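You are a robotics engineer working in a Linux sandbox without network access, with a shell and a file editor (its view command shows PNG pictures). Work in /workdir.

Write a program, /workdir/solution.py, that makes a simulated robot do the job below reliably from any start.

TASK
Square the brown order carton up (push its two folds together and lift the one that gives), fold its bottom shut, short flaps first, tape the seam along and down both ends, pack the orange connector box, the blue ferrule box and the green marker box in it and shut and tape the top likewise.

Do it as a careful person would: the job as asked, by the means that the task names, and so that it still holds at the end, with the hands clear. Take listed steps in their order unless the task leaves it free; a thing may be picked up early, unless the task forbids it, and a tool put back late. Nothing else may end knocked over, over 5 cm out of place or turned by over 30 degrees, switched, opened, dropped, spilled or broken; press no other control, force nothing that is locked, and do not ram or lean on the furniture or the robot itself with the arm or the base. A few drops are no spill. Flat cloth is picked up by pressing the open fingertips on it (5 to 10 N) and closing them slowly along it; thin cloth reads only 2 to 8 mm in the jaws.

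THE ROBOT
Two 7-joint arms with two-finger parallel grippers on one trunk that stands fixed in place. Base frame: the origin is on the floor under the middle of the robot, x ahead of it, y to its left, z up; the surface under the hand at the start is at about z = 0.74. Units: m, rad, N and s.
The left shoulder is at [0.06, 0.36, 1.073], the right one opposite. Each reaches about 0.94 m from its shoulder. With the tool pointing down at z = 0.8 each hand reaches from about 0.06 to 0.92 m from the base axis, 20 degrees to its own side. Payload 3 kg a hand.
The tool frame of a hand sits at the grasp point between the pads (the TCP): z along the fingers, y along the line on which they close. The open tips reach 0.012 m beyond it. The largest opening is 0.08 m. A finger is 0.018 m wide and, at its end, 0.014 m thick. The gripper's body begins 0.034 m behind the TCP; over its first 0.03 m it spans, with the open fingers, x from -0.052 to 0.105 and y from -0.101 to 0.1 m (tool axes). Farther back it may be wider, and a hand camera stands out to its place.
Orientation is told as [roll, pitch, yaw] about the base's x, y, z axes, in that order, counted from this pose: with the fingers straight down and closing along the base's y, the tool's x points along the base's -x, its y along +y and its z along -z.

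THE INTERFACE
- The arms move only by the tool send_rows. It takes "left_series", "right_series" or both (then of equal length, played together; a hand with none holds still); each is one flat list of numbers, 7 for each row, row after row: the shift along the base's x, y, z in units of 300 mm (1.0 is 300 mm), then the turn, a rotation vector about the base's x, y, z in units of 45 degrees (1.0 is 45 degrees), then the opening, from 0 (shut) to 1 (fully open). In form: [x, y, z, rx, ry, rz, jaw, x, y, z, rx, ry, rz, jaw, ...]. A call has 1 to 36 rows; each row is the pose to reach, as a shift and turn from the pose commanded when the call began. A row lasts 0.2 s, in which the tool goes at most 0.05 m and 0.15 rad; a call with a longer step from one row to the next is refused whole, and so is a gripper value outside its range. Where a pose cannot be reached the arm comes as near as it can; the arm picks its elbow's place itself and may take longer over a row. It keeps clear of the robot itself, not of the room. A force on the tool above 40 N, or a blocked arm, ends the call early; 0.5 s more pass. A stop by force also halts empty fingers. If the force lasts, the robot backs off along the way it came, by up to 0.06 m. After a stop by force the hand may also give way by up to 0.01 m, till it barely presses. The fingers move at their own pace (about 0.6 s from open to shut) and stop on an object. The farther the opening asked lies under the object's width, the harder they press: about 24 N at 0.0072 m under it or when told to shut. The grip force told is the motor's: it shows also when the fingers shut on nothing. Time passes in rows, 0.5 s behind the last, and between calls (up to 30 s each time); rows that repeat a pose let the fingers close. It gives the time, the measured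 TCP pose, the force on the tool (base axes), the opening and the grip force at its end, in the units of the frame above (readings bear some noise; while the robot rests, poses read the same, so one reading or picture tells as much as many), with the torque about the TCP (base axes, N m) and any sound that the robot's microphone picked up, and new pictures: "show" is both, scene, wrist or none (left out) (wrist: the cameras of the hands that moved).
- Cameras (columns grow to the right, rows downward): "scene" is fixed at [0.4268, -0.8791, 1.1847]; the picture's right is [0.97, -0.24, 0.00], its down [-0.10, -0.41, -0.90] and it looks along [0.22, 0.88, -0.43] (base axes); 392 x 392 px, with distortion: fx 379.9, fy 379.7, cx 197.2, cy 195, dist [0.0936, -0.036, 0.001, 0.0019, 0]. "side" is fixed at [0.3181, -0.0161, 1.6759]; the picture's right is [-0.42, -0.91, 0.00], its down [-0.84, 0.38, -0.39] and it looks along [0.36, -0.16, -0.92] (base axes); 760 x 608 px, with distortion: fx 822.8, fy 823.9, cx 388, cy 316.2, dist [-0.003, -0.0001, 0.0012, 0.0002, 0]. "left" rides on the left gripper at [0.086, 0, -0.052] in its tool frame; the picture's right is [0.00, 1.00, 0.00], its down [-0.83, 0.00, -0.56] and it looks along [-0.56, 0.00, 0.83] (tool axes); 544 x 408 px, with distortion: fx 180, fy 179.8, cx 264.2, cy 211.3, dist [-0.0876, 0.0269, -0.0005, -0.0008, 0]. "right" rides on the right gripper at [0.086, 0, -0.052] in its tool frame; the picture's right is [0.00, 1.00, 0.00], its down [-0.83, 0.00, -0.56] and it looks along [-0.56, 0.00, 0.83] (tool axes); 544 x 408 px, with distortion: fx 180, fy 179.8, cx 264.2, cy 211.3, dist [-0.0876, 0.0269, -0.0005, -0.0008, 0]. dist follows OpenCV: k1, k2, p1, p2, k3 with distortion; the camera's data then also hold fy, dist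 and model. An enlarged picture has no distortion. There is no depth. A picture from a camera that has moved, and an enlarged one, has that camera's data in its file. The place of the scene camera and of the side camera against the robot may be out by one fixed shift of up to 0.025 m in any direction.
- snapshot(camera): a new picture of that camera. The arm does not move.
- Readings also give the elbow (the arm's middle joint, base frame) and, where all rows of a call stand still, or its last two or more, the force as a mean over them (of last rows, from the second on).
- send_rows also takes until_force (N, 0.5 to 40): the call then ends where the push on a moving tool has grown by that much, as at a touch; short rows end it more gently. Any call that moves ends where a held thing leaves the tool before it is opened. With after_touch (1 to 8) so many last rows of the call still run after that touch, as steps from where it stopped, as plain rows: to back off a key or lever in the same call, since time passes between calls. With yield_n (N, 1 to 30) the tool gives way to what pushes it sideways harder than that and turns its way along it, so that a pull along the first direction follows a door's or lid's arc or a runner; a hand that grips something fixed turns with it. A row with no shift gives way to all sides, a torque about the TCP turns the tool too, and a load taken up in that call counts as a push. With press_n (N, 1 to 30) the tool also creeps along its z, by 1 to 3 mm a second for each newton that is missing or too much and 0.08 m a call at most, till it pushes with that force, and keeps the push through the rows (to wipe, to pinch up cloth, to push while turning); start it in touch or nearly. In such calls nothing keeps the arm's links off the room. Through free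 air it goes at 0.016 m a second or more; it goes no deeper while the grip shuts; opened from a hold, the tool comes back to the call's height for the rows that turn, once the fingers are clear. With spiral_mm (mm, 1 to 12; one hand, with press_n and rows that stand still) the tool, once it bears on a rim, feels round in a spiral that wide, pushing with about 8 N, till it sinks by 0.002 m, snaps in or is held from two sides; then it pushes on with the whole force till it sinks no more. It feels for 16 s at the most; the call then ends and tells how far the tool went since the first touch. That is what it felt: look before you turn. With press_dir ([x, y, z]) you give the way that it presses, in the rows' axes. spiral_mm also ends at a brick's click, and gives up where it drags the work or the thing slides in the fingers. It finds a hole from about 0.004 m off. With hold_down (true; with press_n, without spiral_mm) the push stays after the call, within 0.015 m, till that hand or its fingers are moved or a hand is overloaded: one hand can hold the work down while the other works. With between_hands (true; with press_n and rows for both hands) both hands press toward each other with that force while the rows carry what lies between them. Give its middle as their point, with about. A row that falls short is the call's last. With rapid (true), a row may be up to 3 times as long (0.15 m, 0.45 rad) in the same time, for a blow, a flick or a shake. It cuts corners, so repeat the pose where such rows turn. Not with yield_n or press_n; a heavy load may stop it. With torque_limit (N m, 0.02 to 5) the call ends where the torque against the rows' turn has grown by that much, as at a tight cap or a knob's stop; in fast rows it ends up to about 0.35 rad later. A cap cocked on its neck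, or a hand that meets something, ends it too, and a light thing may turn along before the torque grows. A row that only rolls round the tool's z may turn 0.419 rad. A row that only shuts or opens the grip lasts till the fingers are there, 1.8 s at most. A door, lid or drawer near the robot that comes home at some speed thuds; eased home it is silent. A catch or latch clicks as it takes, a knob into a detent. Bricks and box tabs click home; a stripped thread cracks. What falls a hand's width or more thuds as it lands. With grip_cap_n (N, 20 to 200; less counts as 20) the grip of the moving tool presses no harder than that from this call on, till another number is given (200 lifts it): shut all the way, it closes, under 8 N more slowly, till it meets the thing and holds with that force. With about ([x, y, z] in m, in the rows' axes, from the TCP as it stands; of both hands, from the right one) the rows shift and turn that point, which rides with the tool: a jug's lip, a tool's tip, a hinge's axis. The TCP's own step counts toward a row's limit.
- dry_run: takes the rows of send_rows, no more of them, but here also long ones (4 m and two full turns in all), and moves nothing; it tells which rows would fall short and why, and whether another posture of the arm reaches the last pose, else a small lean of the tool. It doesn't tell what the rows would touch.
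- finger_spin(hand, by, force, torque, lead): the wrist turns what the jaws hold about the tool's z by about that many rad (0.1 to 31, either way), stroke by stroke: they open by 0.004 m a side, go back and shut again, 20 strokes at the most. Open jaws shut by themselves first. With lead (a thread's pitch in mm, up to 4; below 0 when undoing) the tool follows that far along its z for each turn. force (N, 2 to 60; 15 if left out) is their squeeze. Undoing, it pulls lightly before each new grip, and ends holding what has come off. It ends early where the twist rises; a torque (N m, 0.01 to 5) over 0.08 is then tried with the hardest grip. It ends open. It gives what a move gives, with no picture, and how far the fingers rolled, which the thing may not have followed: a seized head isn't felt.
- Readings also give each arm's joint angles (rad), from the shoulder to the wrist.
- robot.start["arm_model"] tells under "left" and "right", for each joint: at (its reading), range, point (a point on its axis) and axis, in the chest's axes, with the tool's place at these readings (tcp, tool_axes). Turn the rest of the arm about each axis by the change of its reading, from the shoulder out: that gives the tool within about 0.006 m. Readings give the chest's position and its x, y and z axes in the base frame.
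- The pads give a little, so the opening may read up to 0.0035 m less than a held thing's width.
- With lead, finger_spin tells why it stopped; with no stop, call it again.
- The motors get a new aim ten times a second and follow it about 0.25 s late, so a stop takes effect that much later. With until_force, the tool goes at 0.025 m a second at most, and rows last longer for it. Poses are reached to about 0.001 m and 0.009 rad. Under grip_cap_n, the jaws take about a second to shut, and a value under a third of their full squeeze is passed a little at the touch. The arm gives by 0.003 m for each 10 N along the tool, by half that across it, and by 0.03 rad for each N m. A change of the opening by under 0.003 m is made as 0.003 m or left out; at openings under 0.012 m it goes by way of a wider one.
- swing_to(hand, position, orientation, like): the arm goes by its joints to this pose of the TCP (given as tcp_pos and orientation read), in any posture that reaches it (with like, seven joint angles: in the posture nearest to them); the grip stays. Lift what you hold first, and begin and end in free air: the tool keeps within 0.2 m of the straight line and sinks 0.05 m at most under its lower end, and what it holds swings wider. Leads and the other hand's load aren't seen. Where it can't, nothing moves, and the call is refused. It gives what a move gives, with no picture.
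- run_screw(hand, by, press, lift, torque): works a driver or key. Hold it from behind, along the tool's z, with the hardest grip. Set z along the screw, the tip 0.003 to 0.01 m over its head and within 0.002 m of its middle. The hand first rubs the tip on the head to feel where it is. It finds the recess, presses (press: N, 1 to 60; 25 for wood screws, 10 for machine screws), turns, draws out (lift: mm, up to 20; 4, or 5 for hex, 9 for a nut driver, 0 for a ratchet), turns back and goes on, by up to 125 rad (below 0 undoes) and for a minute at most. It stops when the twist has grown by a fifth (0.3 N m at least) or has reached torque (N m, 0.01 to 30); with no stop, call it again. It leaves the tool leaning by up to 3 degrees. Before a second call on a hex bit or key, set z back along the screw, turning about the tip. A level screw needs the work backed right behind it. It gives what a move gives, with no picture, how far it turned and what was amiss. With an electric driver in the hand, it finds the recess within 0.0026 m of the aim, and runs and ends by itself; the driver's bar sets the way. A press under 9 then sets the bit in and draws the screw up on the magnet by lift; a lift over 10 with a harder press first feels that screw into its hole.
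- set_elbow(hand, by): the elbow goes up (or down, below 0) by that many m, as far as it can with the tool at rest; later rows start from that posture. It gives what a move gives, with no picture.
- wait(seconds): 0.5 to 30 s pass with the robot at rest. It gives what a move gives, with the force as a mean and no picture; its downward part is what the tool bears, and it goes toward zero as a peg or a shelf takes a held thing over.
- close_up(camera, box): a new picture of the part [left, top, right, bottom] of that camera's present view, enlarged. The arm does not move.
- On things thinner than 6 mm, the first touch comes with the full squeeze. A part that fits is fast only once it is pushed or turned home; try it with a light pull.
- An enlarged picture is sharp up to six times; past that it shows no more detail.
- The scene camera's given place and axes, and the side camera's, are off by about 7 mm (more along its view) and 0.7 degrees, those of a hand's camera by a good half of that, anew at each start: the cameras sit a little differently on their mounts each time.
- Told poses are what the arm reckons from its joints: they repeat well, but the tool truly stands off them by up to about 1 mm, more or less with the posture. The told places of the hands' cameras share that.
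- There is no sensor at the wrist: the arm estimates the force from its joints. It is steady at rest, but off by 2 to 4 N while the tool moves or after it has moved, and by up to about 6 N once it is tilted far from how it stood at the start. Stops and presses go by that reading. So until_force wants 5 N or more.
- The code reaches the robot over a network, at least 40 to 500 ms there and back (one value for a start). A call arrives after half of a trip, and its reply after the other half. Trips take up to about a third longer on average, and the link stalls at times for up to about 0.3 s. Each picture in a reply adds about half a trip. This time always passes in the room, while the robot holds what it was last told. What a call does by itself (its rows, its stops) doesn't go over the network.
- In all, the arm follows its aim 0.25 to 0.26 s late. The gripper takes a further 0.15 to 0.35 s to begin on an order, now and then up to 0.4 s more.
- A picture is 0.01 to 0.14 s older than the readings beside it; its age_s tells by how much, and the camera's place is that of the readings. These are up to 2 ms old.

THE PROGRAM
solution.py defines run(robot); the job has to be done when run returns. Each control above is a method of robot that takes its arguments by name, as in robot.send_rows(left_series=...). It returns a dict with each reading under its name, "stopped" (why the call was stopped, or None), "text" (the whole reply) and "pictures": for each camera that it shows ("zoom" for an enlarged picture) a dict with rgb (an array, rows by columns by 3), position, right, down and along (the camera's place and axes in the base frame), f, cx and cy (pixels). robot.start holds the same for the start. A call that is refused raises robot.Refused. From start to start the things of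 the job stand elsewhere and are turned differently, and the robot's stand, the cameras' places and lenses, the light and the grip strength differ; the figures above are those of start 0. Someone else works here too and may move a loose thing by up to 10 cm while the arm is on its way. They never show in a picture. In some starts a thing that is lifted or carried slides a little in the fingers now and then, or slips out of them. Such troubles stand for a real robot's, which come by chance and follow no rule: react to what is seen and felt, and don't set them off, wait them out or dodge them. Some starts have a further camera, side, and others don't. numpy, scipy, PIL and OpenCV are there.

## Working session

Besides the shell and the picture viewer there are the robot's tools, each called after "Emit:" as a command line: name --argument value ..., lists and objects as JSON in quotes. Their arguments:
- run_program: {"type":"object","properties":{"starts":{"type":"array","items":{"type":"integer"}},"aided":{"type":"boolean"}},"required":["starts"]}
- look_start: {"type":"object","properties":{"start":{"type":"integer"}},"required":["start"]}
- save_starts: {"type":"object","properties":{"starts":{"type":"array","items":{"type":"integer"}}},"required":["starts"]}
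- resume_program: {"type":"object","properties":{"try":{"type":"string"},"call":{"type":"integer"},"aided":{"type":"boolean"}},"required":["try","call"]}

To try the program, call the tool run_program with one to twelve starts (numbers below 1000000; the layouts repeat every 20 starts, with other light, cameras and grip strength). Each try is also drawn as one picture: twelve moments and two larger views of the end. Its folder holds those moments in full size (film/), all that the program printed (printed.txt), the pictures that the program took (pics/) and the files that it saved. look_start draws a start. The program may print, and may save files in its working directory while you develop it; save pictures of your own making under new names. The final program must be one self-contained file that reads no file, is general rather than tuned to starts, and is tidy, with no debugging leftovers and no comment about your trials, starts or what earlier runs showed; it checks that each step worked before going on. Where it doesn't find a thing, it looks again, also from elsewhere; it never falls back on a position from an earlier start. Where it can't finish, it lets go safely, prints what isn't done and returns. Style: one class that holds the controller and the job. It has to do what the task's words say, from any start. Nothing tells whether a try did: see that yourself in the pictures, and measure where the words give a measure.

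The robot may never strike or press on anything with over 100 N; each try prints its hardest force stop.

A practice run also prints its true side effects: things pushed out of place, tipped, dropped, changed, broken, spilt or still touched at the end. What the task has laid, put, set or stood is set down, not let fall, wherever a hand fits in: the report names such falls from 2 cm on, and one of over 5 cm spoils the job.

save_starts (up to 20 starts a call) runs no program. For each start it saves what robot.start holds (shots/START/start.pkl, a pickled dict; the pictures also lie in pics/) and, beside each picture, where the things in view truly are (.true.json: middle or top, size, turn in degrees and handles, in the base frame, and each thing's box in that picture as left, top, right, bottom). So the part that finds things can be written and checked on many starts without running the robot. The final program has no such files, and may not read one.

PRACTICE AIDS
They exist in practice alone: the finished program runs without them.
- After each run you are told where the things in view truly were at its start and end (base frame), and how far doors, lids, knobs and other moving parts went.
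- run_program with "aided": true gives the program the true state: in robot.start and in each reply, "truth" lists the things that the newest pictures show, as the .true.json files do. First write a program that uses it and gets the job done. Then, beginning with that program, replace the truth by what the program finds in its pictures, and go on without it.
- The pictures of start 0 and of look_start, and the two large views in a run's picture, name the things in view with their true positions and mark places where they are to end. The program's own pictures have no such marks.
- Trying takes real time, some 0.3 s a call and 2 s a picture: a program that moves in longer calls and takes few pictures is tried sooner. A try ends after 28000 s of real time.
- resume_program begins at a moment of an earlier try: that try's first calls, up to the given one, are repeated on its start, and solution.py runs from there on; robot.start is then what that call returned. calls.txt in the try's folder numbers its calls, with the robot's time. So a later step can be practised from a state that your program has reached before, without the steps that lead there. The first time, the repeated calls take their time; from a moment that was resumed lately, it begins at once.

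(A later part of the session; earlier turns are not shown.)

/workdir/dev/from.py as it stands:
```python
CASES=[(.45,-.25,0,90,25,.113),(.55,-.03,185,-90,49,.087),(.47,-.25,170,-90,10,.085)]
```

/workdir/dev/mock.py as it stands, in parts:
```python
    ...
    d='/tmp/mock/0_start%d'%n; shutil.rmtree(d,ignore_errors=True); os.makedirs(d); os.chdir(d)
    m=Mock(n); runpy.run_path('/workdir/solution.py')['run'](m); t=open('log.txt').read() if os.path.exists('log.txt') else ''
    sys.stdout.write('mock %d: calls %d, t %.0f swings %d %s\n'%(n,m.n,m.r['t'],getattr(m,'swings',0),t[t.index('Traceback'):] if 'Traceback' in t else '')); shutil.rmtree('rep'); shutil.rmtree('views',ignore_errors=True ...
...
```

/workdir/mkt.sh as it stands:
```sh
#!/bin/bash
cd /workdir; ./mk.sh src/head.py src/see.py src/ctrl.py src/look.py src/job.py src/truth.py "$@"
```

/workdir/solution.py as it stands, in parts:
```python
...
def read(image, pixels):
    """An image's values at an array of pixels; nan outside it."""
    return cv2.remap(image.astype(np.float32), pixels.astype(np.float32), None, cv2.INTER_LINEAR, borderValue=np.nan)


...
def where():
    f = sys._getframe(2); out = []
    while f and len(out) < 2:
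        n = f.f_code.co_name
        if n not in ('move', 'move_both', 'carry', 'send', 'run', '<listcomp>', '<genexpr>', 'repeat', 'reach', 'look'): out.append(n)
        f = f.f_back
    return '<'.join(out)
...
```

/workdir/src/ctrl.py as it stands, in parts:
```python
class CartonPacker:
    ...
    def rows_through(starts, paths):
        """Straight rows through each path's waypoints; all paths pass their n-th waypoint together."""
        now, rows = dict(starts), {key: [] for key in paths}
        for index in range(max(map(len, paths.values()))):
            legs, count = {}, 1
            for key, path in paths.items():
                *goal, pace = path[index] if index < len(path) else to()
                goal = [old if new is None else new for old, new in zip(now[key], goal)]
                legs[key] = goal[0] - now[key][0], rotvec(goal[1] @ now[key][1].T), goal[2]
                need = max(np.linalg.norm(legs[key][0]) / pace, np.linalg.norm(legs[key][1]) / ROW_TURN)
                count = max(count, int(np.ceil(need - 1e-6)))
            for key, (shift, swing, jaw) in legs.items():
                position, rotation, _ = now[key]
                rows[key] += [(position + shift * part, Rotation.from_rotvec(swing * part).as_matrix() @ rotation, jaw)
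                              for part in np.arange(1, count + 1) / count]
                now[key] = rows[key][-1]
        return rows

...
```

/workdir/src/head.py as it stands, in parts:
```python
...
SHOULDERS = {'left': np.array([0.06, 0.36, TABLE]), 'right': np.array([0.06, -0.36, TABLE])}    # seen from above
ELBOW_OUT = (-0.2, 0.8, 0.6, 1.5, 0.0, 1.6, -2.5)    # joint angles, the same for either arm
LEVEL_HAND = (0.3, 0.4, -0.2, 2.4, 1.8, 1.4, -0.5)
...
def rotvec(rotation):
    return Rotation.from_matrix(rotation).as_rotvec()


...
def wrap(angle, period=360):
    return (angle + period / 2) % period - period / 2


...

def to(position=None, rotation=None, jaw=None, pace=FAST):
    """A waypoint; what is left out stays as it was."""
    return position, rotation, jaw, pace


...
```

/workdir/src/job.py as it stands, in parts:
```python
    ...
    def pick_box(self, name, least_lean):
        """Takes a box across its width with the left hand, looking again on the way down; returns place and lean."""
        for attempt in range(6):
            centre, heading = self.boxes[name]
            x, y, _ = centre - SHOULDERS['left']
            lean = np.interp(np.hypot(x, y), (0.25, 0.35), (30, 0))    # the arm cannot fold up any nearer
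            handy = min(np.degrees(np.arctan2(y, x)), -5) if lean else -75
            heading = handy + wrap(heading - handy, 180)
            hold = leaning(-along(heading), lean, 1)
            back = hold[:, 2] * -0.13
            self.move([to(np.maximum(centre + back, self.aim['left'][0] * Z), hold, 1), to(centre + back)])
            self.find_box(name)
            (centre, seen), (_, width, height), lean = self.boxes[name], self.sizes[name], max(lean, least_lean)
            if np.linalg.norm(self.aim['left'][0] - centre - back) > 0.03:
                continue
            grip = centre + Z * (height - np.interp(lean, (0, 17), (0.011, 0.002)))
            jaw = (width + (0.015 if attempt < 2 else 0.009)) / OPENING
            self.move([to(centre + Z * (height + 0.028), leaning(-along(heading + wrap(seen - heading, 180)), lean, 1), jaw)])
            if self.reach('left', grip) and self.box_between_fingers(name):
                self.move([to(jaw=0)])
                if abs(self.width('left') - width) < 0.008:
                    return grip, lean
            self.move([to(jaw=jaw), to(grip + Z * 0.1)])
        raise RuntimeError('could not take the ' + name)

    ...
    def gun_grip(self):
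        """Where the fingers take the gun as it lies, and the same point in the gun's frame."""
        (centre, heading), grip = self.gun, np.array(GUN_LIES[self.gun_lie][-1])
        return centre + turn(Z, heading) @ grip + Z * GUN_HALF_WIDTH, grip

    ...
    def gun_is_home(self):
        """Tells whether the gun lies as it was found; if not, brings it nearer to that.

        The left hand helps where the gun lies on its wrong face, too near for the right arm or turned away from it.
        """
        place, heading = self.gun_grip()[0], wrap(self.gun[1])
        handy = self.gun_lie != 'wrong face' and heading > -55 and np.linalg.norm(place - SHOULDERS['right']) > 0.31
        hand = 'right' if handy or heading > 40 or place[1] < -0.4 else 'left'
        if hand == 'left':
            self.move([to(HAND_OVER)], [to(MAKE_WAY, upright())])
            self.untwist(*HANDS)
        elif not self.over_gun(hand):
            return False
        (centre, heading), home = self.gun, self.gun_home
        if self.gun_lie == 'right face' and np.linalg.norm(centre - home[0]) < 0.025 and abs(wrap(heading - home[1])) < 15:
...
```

```bash
cd /workdir && grep -v "over_gun\|minding\|take_gun<<" runs/065_start123/log.txt | cut -c1-170 | head -120
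```

```text
===== 0.45 -0.25 0 90 25
#1 t274 <module><_run_code |l p[0.45  0.281 1.08 ] e[-0.1  1.3  0. ] |r p[ 0.45 -0.28  1.08] 
    V1 gun side right face [ 0.453 -0.419] 5 err [3. 1.] 0.1 z0.769 tilt0 age0
#6 t283 grip_gun<take_gun |r p[ 0.418 -0.44   0.767] w21.8 g41 M[ 0.1  0.  -0.1] 
#7 t291 <module><_run_code |r p[ 0.41  -0.258  0.883] w21.8 g41 M[-0.2  0.  -0.1] 
#8 t292 <module><_run_code |r p[ 0.41  -0.249  0.873] F[-2. -2. -5.] w21.8 g41 M[-0.2  0.  -0.2] 
#9 t294 <module><_run_code |r p[ 0.41  -0.248  0.854] w21.8 g41 M[-0.2 -0.3 -0.2] 
#10 t298 <module><_run_code |r p[ 0.41  -0.298  0.853] 
#11 t299 <module><_run_code |r p[ 0.409 -0.299  1.003] 
    V2 gun side edge, handle up [ 0.493 -0.295] 12 err [2.8 1.3] -0.8 z0.827 tilt90 age0
#16 t308 seek<find_gun |r p[ 0.433 -0.295  1.079] 
    V4 gun side edge, handle up [ 0.492 -0.296] 12 err [2.2 0.1] -0.6 z0.827 tilt90 age0
#20 t312 seek<find_gun |r p[ 0.432 -0.297  1.08 ] 
    V6 gun side edge, handle up [ 0.492 -0.296] 12 err [2.2 0.4] -0.6 z0.827 tilt90 age0
#22 t314 take_gun<gun_is_home |r p[ 0.418 -0.312  0.994] 
#23 t317 take_gun<gun_is_home |r p[ 0.418 -0.312  0.939] 
#24 t319 grip_gun<take_gun |r p[ 0.418 -0.312  0.939] w34.1 g41 M[-0.   0.1 -0. ] 
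#25 t320 gun_is_home<<module> |r p[ 0.418 -0.313  0.969] F[ 0. -0. -6.] w33.8 g40 M[-0.2  0.3 -0. ] 
#26 t322 lay_gun_down<gun_is_home |r p[ 0.364 -0.413  0.92 ] F[ 0. -1. -5.] w33.8 g41 M[-0.5  0.2 -0. ] 
#27 t324 lay_gun_down<gun_is_home |r p[ 0.364 -0.414  0.891] e[ 0.1 -1.4 -0.8] F[-2. -1. -5.] w33.8 g41 M[-0.5  0.2 -0.1] 
#28 t326 lay_gun_down<gun_is_home |r p[ 0.364 -0.505  0.967] 
    V7 gun side right face [ 0.43  -0.356] 43 err [1.8 2.6] 0.3 z0.769 tilt0 age0
    V8 gun side right face [ 0.431 -0.357] 44 err [2.8 2.4] 0.5 z0.769 tilt0 age0
    V9 gun side right face [ 0.431 -0.357] 44 err [2.6 2.1] 0.6 z0.769 tilt0 age0
#35 t336 take_gun<gun_is_home |r p[ 0.415 -0.396  0.822] 
#36 t339 take_gun<gun_is_home |r p[ 0.416 -0.395  0.767] 
#37 t340 grip_gun<take_gun |r p[ 0.416 -0.395  0.767] w21.8 g40 M[ 0.   0.2 -0. ] 
#38 t341 gun_is_home<<module> |r p[ 0.415 -0.395  0.796] F[-0. -1. -7.] w21.8 g41 M[-0.2  0.  -0.1] 
#39 t343 lay_gun_down<gun_is_home |r p[ 0.418 -0.44   0.796] F[ 0.  0. -7.] w21.8 g41 M[-0.2  0.3 -0.1] 
#40 t345 lay_gun_down<gun_is_home |r p[ 0.418 -0.44   0.768] e[-0.  -0.8 -1.5] F[-0. -1. -5.] w21.8 g41 M[-0.1  0.2 -0.1] 
#41 t347 lay_gun_down<gun_is_home |r p[ 0.418 -0.439  0.886] 
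    V10 gun side right face [ 0.452 -0.419] 5 err [3.3 1.4] 0.4 z0.769 tilt0 age0
===== 0.55 -0.03 185 -90 49
#44 t351 <module><_run_code |l p[0.45  0.281 1.08 ] |r p[ 0.45 -0.28  1.08] 
    V11 gun side right face [ 0.452 -0.419] 5 err [3.1 1.4] 0.3 z0.769 tilt0 age0
#49 t360 grip_gun<take_gun |r p[ 0.417 -0.439  0.767] w21.8 g41 M[ 0.2 -0.2 -0.2] 
#50 t368 <module><_run_code |r p[ 0.555 -0.097  0.948] F[-3. -2. -6.] w21.8 g41 M[-0.1 -0.2 -0.3] 
#51 t370 <module><_run_code |r p[ 0.561 -0.027  0.886] F[-2. -2. -5.] w21.8 g41 M[-0.1 -0.3 -0. ] 
#52 t371 <module><_run_code |r p[ 0.562 -0.027  0.865] w21.8 g41 M[-0.2 -0.3 -0.2] 
#53 t376 <module><_run_code |r p[ 0.565 -0.078  0.866] 
#54 t377 <module><_run_code |r p[ 0.566 -0.077  1.015] 
#57 t386 seek<find_gun |r p[ 0.505 -0.152  1.08 ] e[-0.5 -1.9 -0.5] 
    V13 gun side edge, handle up [ 0.555 -0.033] -176 err [ 1.9 -0.1] 1.9 z0.827 tilt90 age0
#59 t390 gun_is_home<<module> |l p[ 0.47 -0.18  1.08] |r p[ 0.441 -0.66   1.08 ] 
#65 t407 seek<find_gun |l p[ 0.507 -0.033  1.08 ] 
#66 t408 seek<find_gun |l p[ 0.495 -0.033  1.08 ] 
#68 t411 seek<find_gun |l p[0.495 0.087 1.08 ] 
#70 t414 seek<find_gun |l p[ 0.495 -0.049  1.08 ] 
    V17 gun side edge, roll up [ 0.569 -0.036] -179 err [16.4 -3.2] -1.2 z0.827 tilt90 age0
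#72 t418 gun_is_home<<module> |l p[0.451 0.28  1.08 ] 
#73 t421 gun_is_home<<module> |l p[ 0.471 -0.18   1.081] |r p[ 0.44 -0.66  1.08] 
#77 t434 seek<find_gun |l p[ 0.512 -0.036  1.08 ] 
#78 t435 seek<find_gun |l p[ 0.51  -0.036  1.08 ] 
    V19 gun side edge, roll up [ 0.569 -0.037] -180 err [16.5 -4.4] -2.1 z0.827 tilt90 age0
#80 t440 take_gun<gun_is_home |l p[ 0.527 -0.036  0.95 ] e[-5.5  1.  47.2] left hand out of reach, approached as far as the arm can: row 16 (row 16: joint 2, 7 at its end
#81 t441 take_gun<gun_is_home |l p[ 0.527 -0.036  0.95 ] e[-7.7  1.2 64.8] left hand out of reach, approached as far as the arm can: row 1 (row 1: joint 2, 7 at its end (
#82 t446 take_gun<gun_is_home |l p[ 0.533 -0.037  0.858] e[-1.3  0.3 28.4] stopped in row 7 (left hand): the force on the tool changed by as much as was asked; the comman
#83 t448 take_gun<gun_is_home |l p[ 0.533 -0.037  0.929] e[-1.3  0.3 -0.6] 
#84 t449 gun_is_home<<module> |l p[ 0.532 -0.038  1.041] e[  82.3 -318.3  -38.9] left hand out of reach, approached as far as the arm can: row 4 (row 4: joint 7 at its en
#89 t466 seek<find_gun |r p[ 0.511 -0.198  1.02 ] e[  1.4 -47.7 -60. ] F[-3. -8. -1.] right hand out of reach, approached as far as the arm can: row 1 (row 1: the arm wou
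#91 t468 seek<find_gun |r p[ 0.511 -0.198  1.02 ] e[  1.4 -47.7 -60. ] F[-3. -8. -1.] right hand out of reach, approached as far as the arm can: row 1 (row 1: the arm wou
#93 t470 seek<find_gun |r p[ 0.511 -0.198  1.02 ] e[  1.4 -40.3 -60. ] F[-3. -8. -1.] right hand out of reach, approached as far as the arm can: row 1 (row 1: the arm wou
#95 t471 seek<find_gun |r p[ 0.511 -0.198  1.02 ] e[-89.1 -47.7 -60. ] F[-3. -8. -1.] right hand out of reach, approached as far as the arm can: row 1 (row 1: the arm wou
#97 t473 seek<find_gun |r p[ 0.511 -0.198  1.02 ] e[141.4 -47.7 -60. ] F[-3. -8. -1.] right hand out of reach, approached as far as the arm can: row 1 (row 1: the arm wou
Stopped lost sight of what the right hand was to take
```

```bash
cd /workdir && python - <<'E'
p='src/head.py'; s=open(p).read()
s=s.replace('''def to(position=None''','''def wrist_turn(hand, start, goal):
    """The turn from one attitude of the tool to another; a wide one goes the way round that the wrist allows."""
    swing = rotvec(goal @ start.T)
    if abs(swing[2]) > 2.3:
        yaw = wrap(np.degrees(np.arctan2(-start[1, 0], -start[0, 0])) - WRIST_MIDDLE[hand])
        if abs(yaw + np.degrees(swing[2])) > 180:
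            return swing * (1 - 2 * np.pi / np.linalg.norm(swing))
    return swing


def to(position=None''')
s=s.replace("ELBOW_OUT = ","WRIST_MIDDLE = {'left': -70, 'right': 70}    # the yaw at which the last joint is in mid-range\nELBOW_OUT = ")
open(p,'w').write(s)
p='src/ctrl.py'; s=open(p).read()
s=s.replace("rotvec(goal[1] @ now[key][1].T), goal[2]","wrist_turn(key, now[key][1], goal[1]), goal[2]")
open(p,'w').write(s)
p='src/job.py'; s=open(p).read()
s=s.replace("place, heading = self.gun_grip()[0], wrap(self.gun[1])\n","place, heading = self.gun_grip()[0], wrap(self.gun[1] - 40) + 40\n")
s=s.replace("handy = min(np.degrees(np.arctan2(y, x)), -5) if lean else -75","handy = np.degrees(np.arctan2(y, x)) if lean else -75")
open(p,'w').write(s)
E
./mkt.sh; python - <<'E'
s=open('/workdir/solution.py').read()
s=s.replace("            return swing * (1 - 2","            sys.stdout.write('long way %s %s %.0f %.0f\\n'%(where(),hand,yaw,np.degrees(swing[2])))\n            return swing * (1 - 2")
open('/workdir/solution.py','w').write(s)
E
python dev/mock.py $(seq 0 19) 2>&1 | grep -v "^mock.*[0-9] $" | grep "long\|margin\|mock" | cut -c1-150; for d in .56,-.02,-170,4 .5,-.2,-145,1 .5,-.15,-135,0 .5,-.3,175,0; do echo == $d; DROP=$d python dev/mock.py 3 2>&1 | grep -i "long\|margin\|mock 3" | sort | uniq -c | cut -c1-150; done; echo "CASES=[(.55,-.03,185,-90,49,.087),(.45,-.25,0,90,25,.12),(.47,-.25,170,-90,10,.085)]" > dev/from.py; ./mkt.sh dev/from.py dev/jump.py
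```

```text
tape_along spheres 0.016 L11 #268 row 15 wr- body
shift left margin 0.081 L0 #240 row 0 [ 0.2 -0.8 0.1 3. 0. 0.8 0.2] [0.37 0.28 1.01]
overlook left margin 0.051 L7 #40 row 10 [-2.5 0.7 2.8 2.7 -0.3 0.9 0.5] [0.42 0.26 1.07]
tape_down right margin -0.018 L7 #132 row 9 [ 2.1 -1.7 -1.3 2.2 2.8 -0.5 -1.6] [ 0.39 -0.07 1.13]
lay_gun_down right margin -0.165 L7 #133 row 9 [ 2.3 -0.3 -1.6 2.4 2.8 -0.5 -1.7] [ 0.43 -0.21 0.94]
over_gun right margin -0.132 L7 #136 row 1 [ 2.2 -0.5 -2.3 2.1 2.2 -0.5 -2.5] [ 0.6 -0.54 0.94]
tape_near_half right margin -0.182 L7 #138 row 6 [ 1.5 -0.5 -1.2 2.5 2.2 -0.5 -2.3] [ 0.45 -0.28 1.08]
overlook right margin -0.205 L7 #139 row 9 [ 1.7 -0.5 -1.2 2.5 2.2 -0.5 -2.3] [ 0.41 -0.17 1.09]
pick_box left margin 0.120 L13 #23 row 0 [ 0.9 -0.1 -0.4 2.9 0.4 0.5 0.7] [0.32 0.19 0.84]
carry_box left margin 0.105 L13 #27 row 1 [ 1. -0.1 -0.4 2.9 0.5 0.4 0.7] [0.3 0.18 0.83]
tape_along right elbow 0.158 L14 #268 row 3 [ 2.5 -1.3 -1.5 2.3 0.9 0.2 0.5]
lay_flat_carton right margin 0.023 L17 #32 row 2 [-0.2 -0.1 0.2 3. 0.1 0.3 -1.5] [ 0.37 -0.35 0.84]
== .56,-.02,-170,4
      1 lay_gun_down right margin 0.046 L3 #328 row 4 [-0.3 -0.1 -0. 3. -0. 0.3 -0.4] [ 0.36 -0.45 0.85]
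      4 long way rows_through<lay_gun_down right 120 155
      4 long way rows_through<over_gun right -70 -170
      1 mock 3: calls 412, t 954 swings 32 
      1 overlook left margin 0.078 L3 #333 row 5 [ 0.1 -0.8 0.2 3. 0.1 0.8 0.1] [0.37 0.29 1.02]
      1 shift left margin 0.083 L3 #337 row 0 [ 0.1 -0.8 0.2 3. 0.1 0.8 0.1] [0.37 0.28 1.01]
      1 tape_along spheres 0.016 L3 #363 row 15 wr- body
== .5,-.2,-145,1
      1 grip_gun right margin 0.067 L3 #377 row 0 [ 0.5 0.5 -0.2 2.3 0.2 0.4 -3.6] [ 0.56 -0.18 0.76]
      1 gun_is_home right margin 0.018 L3 #378 row 4 [ 0.4 0.3 -0.1 2.5 0.1 0.3 -3.6] [ 0.5 -0.26 0.79]
      1 lay_gun_down right margin 0.047 L3 #124 row 4 [-0.5 -0.2 0.3 3. 0.1 0.3 -0.5] [ 0.36 -0.45 0.85]
      4 long way rows_through<lay_gun_down right 145 145
      4 long way rows_through<over_gun right -70 -145
      1 mock 3: calls 406, t 950 swings 34 
      1 over_gun right margin 0.092 L3 #371 row 5 [ 1.1 0.2 -0.8 2.3 0.2 0.7 -3.6] [ 0.56 -0.18 0.93]
      1 overlook left margin 0.078 L3 #329 row 5 [ 0.1 -0.8 0.2 3. 0.1 0.8 0.1] [0.37 0.29 1.02]
      1 shift left margin 0.083 L3 #333 row 0 [ 0.1 -0.8 0.2 3. 0.1 0.8 0.1] [0.37 0.28 1.01]
      1 take_gun right margin 0.020 L3 #375 row 0 [ 1.1 0.3 -0.7 2.3 0.3 0.6 -3.6] [ 0.56 -0.18 0.89]
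      1 tape_along spheres 0.016 L3 #359 row 15 wr- body
      1 tape_down right margin 0.003 L3 #159 row 31 [ 2.4 -1.7 -1.3 2.8 0.8 -0.4 0.1] [0.27 0.07 1.09]
== .5,-.15,-135,0
      1 mock 3: calls 385, t 877 swings 37 
      1 overlook left margin 0.077 L3 #313 row 5 [ 0.3 -0.8 -0. 3. -0.1 0.8 0.3] [0.37 0.29 1.02]
      1 shift left margin 0.081 L3 #317 row 0 [ 0.3 -0.8 -0. 3. -0.1 0.8 0.3] [0.37 0.28 1.01]
      1 tape_along spheres 0.016 L3 #343 row 15 wr- body
== .5,-.3,175,0
      1 mock 3: calls 337, t 771 swings 25 
      1 overlook left margin 0.077 L3 #277 row 5 [ 0.2 -0.8 0.1 3. 0. 0.8 0.2] [0.37 0.29 1.02]
      1 shift left margin 0.081 L3 #281 row 0 [ 0.2 -0.8 0.1 3. 0. 0.8 0.2] [0.37 0.28 1.01]
      1 tape_along spheres 0.016 L3 #307 row 15 wr- body
```

```bash
cd /workdir && sed -i 's/wrap(self.gun\[1\] - 40) + 40/wrap(self.gun[1] - 30) + 30/' src/job.py && ./mk.sh src_058/head.py src_058/see.py src_058/ctrl.py src_058/look.py src_058/job.py src_058/truth.py && python dev/mock.py 7 | grep margin | cut -c1-140; ./mkt.sh dev/from.py dev/jump.py
```

```text
overlook left margin 0.051 L7 #40 row 10 [-2.5 0.7 2.8 2.7 -0.3 0.9 0.5] [0.42 0.26 1.07]
shift left margin 0.081 L7 #232 row 0 [ 0.2 -0.8 0.1 3. 0. 0.8 0.2] [0.37 0.28 1.01]
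tape_down right margin 0.000 L7 #262 row 25 [ 2.5 -1.7 -2.4 2.7 -1.1 -0.5 0.6] [0.2 0.06 0.88]
lay_gun_down right margin 0.098 L7 #265 row 0 [ 1.7 -1.6 -1.7 2.7 -0.4 0.5 1.2] [ 0.4 -0.09 1.04]
```

Emit:
resume_program --try "063_start123" --call 128 --aided true

```text
start 123: the program ran to its end; ended at 594 s after 155 calls; force stops 0; side effects: none; picture: runs/066_start123/film.png
truly, at the start (base frame, m): brown order carton middle [0.379, -0.024, 0.742], turned -72.0 degrees; orange connector box middle [0.366, 0.286, 0.76], turned -137.0 degrees; brown order carton inside top [0.336, -0.038, 0.823], turned -72.0 degrees; blue ferrule box middle [0.354, 0.166, 0.758], turned -137.0 degrees; green marker box middle [0.596, 0.235, 0.756], turned 120.0 degrees; brown order carton back top flap middle [0.514, -0.149, 0.751], turned to 0.0 degrees (shut 90.0, open 0.0); brown order carton front top flap middle [0.466, 0.003, 0.742], turned to 0.0 degrees (shut 90.0, open 0.0); carton leaflet middle [0.786, -0.177, 0.873], turned -101.0 degrees; brown order carton back wall middle [0.427, -0.177, 0.751], turned to 178.0 degrees (shut 90.0, open 0.0); brown order carton left top flap middle [0.453, 0.031, 0.748], turned to 0.0 degrees (shut 90.0, open 0.0); brown order carton left wall middle [0.37, 0.005, 0.748], turned to 2.0 degrees (shut 90.0, open 0.0); brown order carton back bottom flap middle [0.34, -0.204, 0.751], turned to 0.0 degrees (shut 90.0, open 0.0); brown order carton front bottom flap middle [0.292, -0.052, 0.742], turned to 0.0 degrees (shut 90.0, open 0.0); brown order carton left bottom flap middle [0.286, -0.022, 0.748], turned to 0.0 degrees (shut 90.0, open 0.0); blue tape gun middle [0.45, -0.421, 0.769], turned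 5.0 degrees
truly, at the end (base frame, m): brown order carton middle [0.476, 0.198, 0.871], turned -165.0 degrees; orange connector box middle [0.722, 0.324, 0.76], turned -90.0 degrees; brown order carton inside top [0.497, 0.119, 0.916], turned -165.0 degrees; blue ferrule box middle [0.64, 0.323, 0.758], turned -90.0 degrees; green marker box middle [0.8, 0.325, 0.756], turned 90.0 degrees; blue tape gun middle [0.449, -0.419, 0.769], turned 5.0 degrees; brown order carton front bottom flap middle [0.486, 0.159, 0.922], turned to 90.2 degrees (shut 90.0, open 0.0); brown order carton left bottom flap middle [0.562, 0.138, 0.918], turned to 89.9 degrees (shut 90.0, open 0.0); brown order carton right bottom flap middle [0.425, 0.099, 0.918], turned to 90.0 degrees (shut 90.0, open 0.0); brown order carton back bottom flap middle [0.501, 0.078, 0.922], turned to 90.2 degrees (shut 90.0, open 0.0); brown order carton right wall middle [0.385, 0.09, 0.871], turned to 87.6 degrees (shut 90.0, open 0.0); brown order carton left wall middle [0.602, 0.146, 0.871], turned to 87.6 degrees (shut 90.0, open 0.0); brown order carton front top flap middle [0.476, 0.197, 0.78], turned to 0.9 degrees (shut 90.0, open 0.0); brown order carton back wall middle [0.511, 0.038, 0.871], turned to 92.4 degrees (shut 90.0, open 0.0); brown order carton right top flap middle [0.385, 0.09, 0.784], turned to 0.0 degrees (shut 90.0, open 0.0); brown order carton left top flap middle [0.602, 0.146, 0.784], turned to 0.0 degrees (shut 90.0, open 0.0)
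truly, parts that move: brown order carton back top flap turns from 90 (shut) to 0 (open) degrees: 0 at the start, 0 to 0.9 on the way, 0.9 at the end; brown order carton front top flap turns from 90 (shut) to 0 (open) degrees: 0 at the start, 0 to 0.9 on the way, 0.9 at the end; brown order carton back wall turns from 90 (shut) to 0 (open) degrees: 178 at the start, 92.4 to 178 on the way, 92.4 at the end; brown order carton left top flap turns from 90 (shut) to 0 (open) degrees: 0 at the start, 0 to 0 on the way, 0 at the end; brown order carton left wall turns from 90 (shut) to 0 (open) degrees: 2 at the start, 2 to 87.6 on the way, 87.6 at the end; brown order carton back bottom flap turns from 90 (shut) to 0 (open) degrees: 0 at the start, 0 to 90.2 on the way, 90.2 at the end; brown order carton front bottom flap turns from 90 (shut) to 0 (open) degrees: 0 at the start, 0 to 90.2 on the way, 90.2 at the end; brown order carton left bottom flap turns from 90 (shut) to 0 (open) degrees: 0 at the start, 0 to 89.9 on the way, 89.9 at the end
```

```bash
cd /workdir && grep -v "over_gun\|minding\|take_gun<<\|<module><_run.*g41" runs/066_start123/log.txt | cut -c1-150 | head -120
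```

```text
===== 0.55 -0.03 185 -90 49
#1 t274 <module><_run_code |l p[0.45  0.281 1.08 ] |r p[ 0.45  -0.281  1.08 ] 
    V1 gun side right face [ 0.453 -0.419] 5 err [3.1 0.6] 0.1 z0.769 tilt0 age0
#6 t283 grip_gun<take_gun |r p[ 0.418 -0.44   0.766] w21.8 g41 M[-0.1 -0.1 -0.1] 
#10 t299 <module><_run_code |r p[ 0.566 -0.078  0.865] 
#11 t300 <module><_run_code |r p[ 0.565 -0.077  1.016] 
#14 t308 seek<find_gun |r p[ 0.506 -0.15   1.08 ] 
    V3 gun side edge, handle up [ 0.554 -0.03 ] -173 err [0.9 0.2] 1.6 z0.827 tilt90 age0
#19 t321 seek<find_gun |r p[ 0.512 -0.134  1.08 ] 
#20 t322 seek<find_gun |r p[ 0.494 -0.151  1.08 ] 
#22 t324 seek<find_gun |r p[ 0.494 -0.15   1.08 ] 
#24 t326 seek<find_gun |r p[ 0.494 -0.15   1.08 ] 
#26 t328 seek<find_gun |r p[ 0.6   -0.151  1.079] 
    V8 gun side edge, handle up [ 0.555 -0.03 ] -175 err [1.9 0.1] 0.1 z0.827 tilt90 age0
#31 t342 seek<find_gun |r p[ 0.513 -0.133  1.08 ] 
#32 t343 seek<find_gun |r p[ 0.496 -0.15   1.08 ] 
#34 t345 seek<find_gun |r p[ 0.496 -0.15   1.08 ] 
#36 t347 seek<find_gun |r p[ 0.496 -0.15   1.08 ] 
#38 t349 seek<find_gun |r p[ 0.602 -0.15   1.08 ] e[ 1.5 -0.3  0.2] 
    V13 gun side edge, handle up [ 0.555 -0.03 ] -175 err [ 1.6 -0.2] -0.0 z0.827 tilt90 age0
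#40 t354 take_gun<gun_is_home |r p[ 0.627 -0.04   1.005] 
#41 t356 take_gun<gun_is_home |r p[ 0.63  -0.024  0.994] 
#42 t359 take_gun<gun_is_home |r p[ 0.631 -0.024  0.938] 
#43 t361 grip_gun<take_gun |r p[ 0.631 -0.024  0.938] w34.1 g41 M[ 0.3  0.1 -0. ] 
#44 t364 gun_is_home<<module> |r p[ 0.5   -0.26   0.969] F[ 1. -0. -5.] w33.8 g40 M[ 0.1 -0.2 -0. ] 
#45 t368 lay_gun_down<gun_is_home |r p[ 0.382 -0.393  0.926] w33.8 g41 M[-0.7  0.1  0. ] 
#46 t370 lay_gun_down<gun_is_home |r p[ 0.365 -0.413  0.92 ] w33.8 g41 M[-0.5  0.2 -0. ] 
#47 t372 lay_gun_down<gun_is_home |r p[ 0.364 -0.413  0.892] w33.8 g41 M[-0.1 -0.2 -0. ] 
#48 t374 lay_gun_down<gun_is_home |r p[ 0.364 -0.504  0.967] 
    V14 gun side right face [ 0.428 -0.35 ] 46 err [2.3 2.7] -0.5 z0.769 tilt0 age0
    V15 gun side right face [ 0.429 -0.35 ] 46 err [3.2 2.8] -0.3 z0.769 tilt0 age0
    V16 gun side right face [ 0.429 -0.35 ] 46 err [3.1 2.6] -0.3 z0.769 tilt0 age0
#55 t385 take_gun<gun_is_home |r p[ 0.416 -0.39   0.821] 
#56 t388 take_gun<gun_is_home |r p[ 0.415 -0.39   0.766] 
#57 t389 grip_gun<take_gun |r p[ 0.415 -0.39   0.766] w21.8 g41 M[-0.3  0.1  0. ] 
#58 t390 gun_is_home<<module> |r p[ 0.415 -0.389  0.797] F[ 1. -2. -5.] w21.8 g41 M[-0.1  0.3 -0.2] 
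#59 t392 lay_gun_down<gun_is_home |r p[ 0.418 -0.44   0.797] F[ 1.  0. -5.] w21.8 g41 M[-0.1  0.4  0. ] 
#60 t394 lay_gun_down<gun_is_home |r p[ 0.418 -0.44   0.769] w21.8 g41 M[-0.   0.2  0. ] 
#61 t396 lay_gun_down<gun_is_home |r p[ 0.418 -0.44   0.886] e[ 0.4 -0.3 -1.4] 
    V17 gun side right face [ 0.453 -0.419] 5 err [3.4 0.8] 0.3 z0.769 tilt0 age0
===== 0.45 -0.25 0 90 25
#64 t400 <module><_run_code |l p[0.45 0.28 1.08] |r p[ 0.45  -0.281  1.08 ] 
    V18 gun side right face [ 0.453 -0.419] 5 err [3.4 0.7] 0.4 z0.769 tilt0 age0
#70 t411 grip_gun<take_gun |r p[ 0.418 -0.44   0.768] F[-3. -2.  6.] w21.8 g41 M[ 0.4 -0.4 -0. ] 
#74 t425 <module><_run_code |r p[ 0.409 -0.298  0.861] F[-2.  0. -6.] 
#75 t427 <module><_run_code |r p[ 0.41  -0.297  1.011] 
    V19 gun side edge, handle up [ 0.506 -0.274] 4 err [2.4 0.8] 1.1 z0.827 tilt90 age0
#80 t436 seek<find_gun |r p[ 0.446 -0.275  1.081] 
#82 t438 seek<find_gun |r p[ 0.447 -0.154  1.08 ] 
    V22 gun side edge, handle up [ 0.505 -0.273] 2 err [0.8 2.1] -1.5 z0.827 tilt90 age0
#86 t444 seek<find_gun |r p[ 0.444 -0.274  1.081] 
#88 t447 seek<find_gun |r p[ 0.445 -0.154  1.081] e[-0.2 -1.6  0.9] 
    V25 gun side edge, handle up [ 0.505 -0.273] 1 err [0.7 2.3] -1.5 z0.827 tilt90 age0
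#90 t450 take_gun<gun_is_home |r p[ 0.429 -0.275  0.995] 
#91 t452 take_gun<gun_is_home |r p[ 0.429 -0.275  0.941] e[ 0.4 -0.4  1.7] 
#92 t454 grip_gun<take_gun |r p[ 0.429 -0.275  0.94 ] w33.8 g41 M[ 0.3  0.  -0.1] 
#93 t455 gun_is_home<<module> |r p[ 0.428 -0.274  0.97 ] F[ 0. -2. -7.] w33.8 g41 M[ 0.1  0.4 -0.1] 
#94 t457 lay_gun_down<gun_is_home |r p[ 0.364 -0.413  0.921] F[-1. -2. -6.] w33.8 g41 M[-0.4  0.2 -0.1] 
#95 t459 lay_gun_down<gun_is_home |r p[ 0.364 -0.413  0.893] F[-1. -1. -5.] w33.8 g41 M[-0.4  0.2  0. ] 
#96 t461 lay_gun_down<gun_is_home |r p[ 0.364 -0.505  0.968] 
    V26 gun side right face [ 0.429 -0.363] 50 err [1.6 2.7] 0.0 z0.769 tilt0 age0
    V27 gun side right face [ 0.429 -0.363] 50 err [2.1 2.6] 0.1 z0.769 tilt0 age0
    V28 gun side right face [ 0.429 -0.364] 50 err [2.1 2.2] 0.1 z0.769 tilt0 age0
#103 t472 take_gun<gun_is_home |r p[ 0.418 -0.404  0.823] 
#104 t475 take_gun<gun_is_home |r p[ 0.418 -0.404  0.768] 
#105 t478 grip_gun<take_gun |r p[ 0.418 -0.404  0.768] w21.8 g41 M[ 0.2 -0.1 -0.3] 
#106 t479 gun_is_home<<module> |r p[ 0.418 -0.404  0.798] F[ 0. -1. -6.] w21.8 g41 M[-0.1  0.1 -0.1] 
#107 t481 lay_gun_down<gun_is_home |r p[ 0.418 -0.441  0.797] e[ 0.1 -1.5  0.4] w21.8 g41 M[ 0.   0.3 -0.1] 
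#108 t483 lay_gun_down<gun_is_home |r p[ 0.417 -0.44   0.77 ] F[-1. -2. -5.] w21.8 g41 M[ 0.2  0.1 -0.1] 
#109 t486 lay_gun_down<gun_is_home |r p[ 0.418 -0.44   0.889] e[ 0.5 -0.3  1.7] 
    V29 gun side right face [ 0.453 -0.42 ] 5 err [3.4 1.3] -0.0 z0.769 tilt0 age0
===== 0.47 -0.25 170 -90 10
#112 t491 <module><_run_code |l p[0.45  0.28  1.081] |r p[ 0.449 -0.281  1.081] 
    V30 gun side right face [ 0.453 -0.42 ] 5 err [3.2 1.3] -0.0 z0.769 tilt0 age0
#117 t500 grip_gun<take_gun |r p[ 0.418 -0.44   0.768] w21.8 g41 M[ 0.2  0.3 -0.1] 
#121 t516 <module><_run_code |r p[ 0.481 -0.352  0.933] 
#122 t517 <module><_run_code |r p[ 0.48  -0.351  1.082] 
    V31 gun side edge, handle up [ 0.439 -0.283] 156 err [ 1.4 -0.4] -0.1 z0.827 tilt90 age0
#128 t540 seek<find_gun |r p[ 0.379 -0.283  1.079] 
    V33 gun side edge, handle up [ 0.439 -0.283] 156 err [ 1.  -0.1] 0.2 z0.827 tilt90 age0
#132 t551 seek<find_gun |r p[ 0.379 -0.282  1.08 ] 
    V35 gun side edge, handle up [ 0.439 -0.283] 156 err [ 0.7 -0.1] -0.2 z0.827 tilt90 age0
#134 t556 take_gun<gun_is_home |r p[ 0.508 -0.314  0.994] 
#135 t559 take_gun<gun_is_home |r p[ 0.508 -0.314  0.939] 
#136 t560 grip_gun<take_gun |r p[ 0.508 -0.314  0.939] w33.8 g41 M[ 0.2  0.  -0.1] 
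#137 t561 gun_is_home<<module> |r p[ 0.5   -0.314  0.969] F[-0. -2. -5.] w33.8 g41 M[ 0.1 -0.4 -0. ] 
#138 t566 lay_gun_down<gun_is_home |r p[ 0.364 -0.412  0.919] F[ 0. -2. -7.] w33.8 g41 M[-0.3  0.2 -0. ] 
#139 t568 lay_gun_down<gun_is_home |r p[ 0.364 -0.412  0.892] F[-2. -3. -5.] w33.8 g41 M[-0.3  0.2 -0. ] 
#140 t570 lay_gun_down<gun_is_home |r p[ 0.364 -0.504  0.967] 
    V36 gun side right face [ 0.432 -0.356] 46 err [2.  3.3] -0.0 z0.769 tilt0 age0
    V37 gun side right face [ 0.433 -0.356] 46 err [3.1 2.9] 0.1 z0.769 tilt0 age0
    V38 gun side right face [ 0.433 -0.356] 46 err [2.8 3.2] 0.2 z0.769 tilt0 age0
#147 t580 take_gun<gun_is_home |r p[ 0.419 -0.394  0.821] 
#148 t583 take_gun<gun_is_home |r p[ 0.419 -0.394  0.767] 
#149 t585 grip_gun<take_gun |r p[ 0.419 -0.394  0.767] w21.8 g40 M[0.3 0.2 0. ] 
#150 t586 gun_is_home<<module> |r p[ 0.419 -0.394  0.798] F[ 0. -2. -7.] w21.8 g41 M[0.1 0.2 0. ] 
#151 t588 lay_gun_down<gun_is_home |r p[ 0.417 -0.439  0.797] w21.8 g41 M[-0.   0.4 -0.2] 
#152 t590 lay_gun_down<gun_is_home |r p[ 0.417 -0.438  0.769] F[-0. -1. -5.] w21.8 g41 M[-0.   0.3 -0. ] 
#153 t592 lay_gun_down<gun_is_home |r p[ 0.418 -0.439  0.886] 
    V39 gun side right face [ 0.452 -0.418] 5 err [2.7 1. ] 0.4 z0.769 tilt0 age0
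```

```bash
cd /workdir && ls && cat mkf.sh mkt.sh && wc -l src/*.py && ls runs | tail -5
```

```text
__pycache__
dev
lg
lgs
m.py
m_scene.png
m_side.png
mk.sh
mkf.sh
mkt.sh
mont.py
pics
rect.py
runs
shots
solution.py
src
src_058
start0
summ.py
v.png
v2.png
vw
#!/bin/bash
cd /workdir; cat src/head.py src/see.py src/ctrl.py src/look.py src/job.py > solution.py; python3 -m py_compile solution.py
#!/bin/bash
cd /workdir; ./mk.sh src/head.py src/see.py src/ctrl.py src/look.py src/job.py src/truth.py "$@"
  121 src/ctrl.py
  121 src/head.py
  548 src/job.py
  127 src/look.py
  226 src/see.py
  121 src/truth.py
 1264 total
062_start123
063_start123
064_start123
065_start123
066_start123
```

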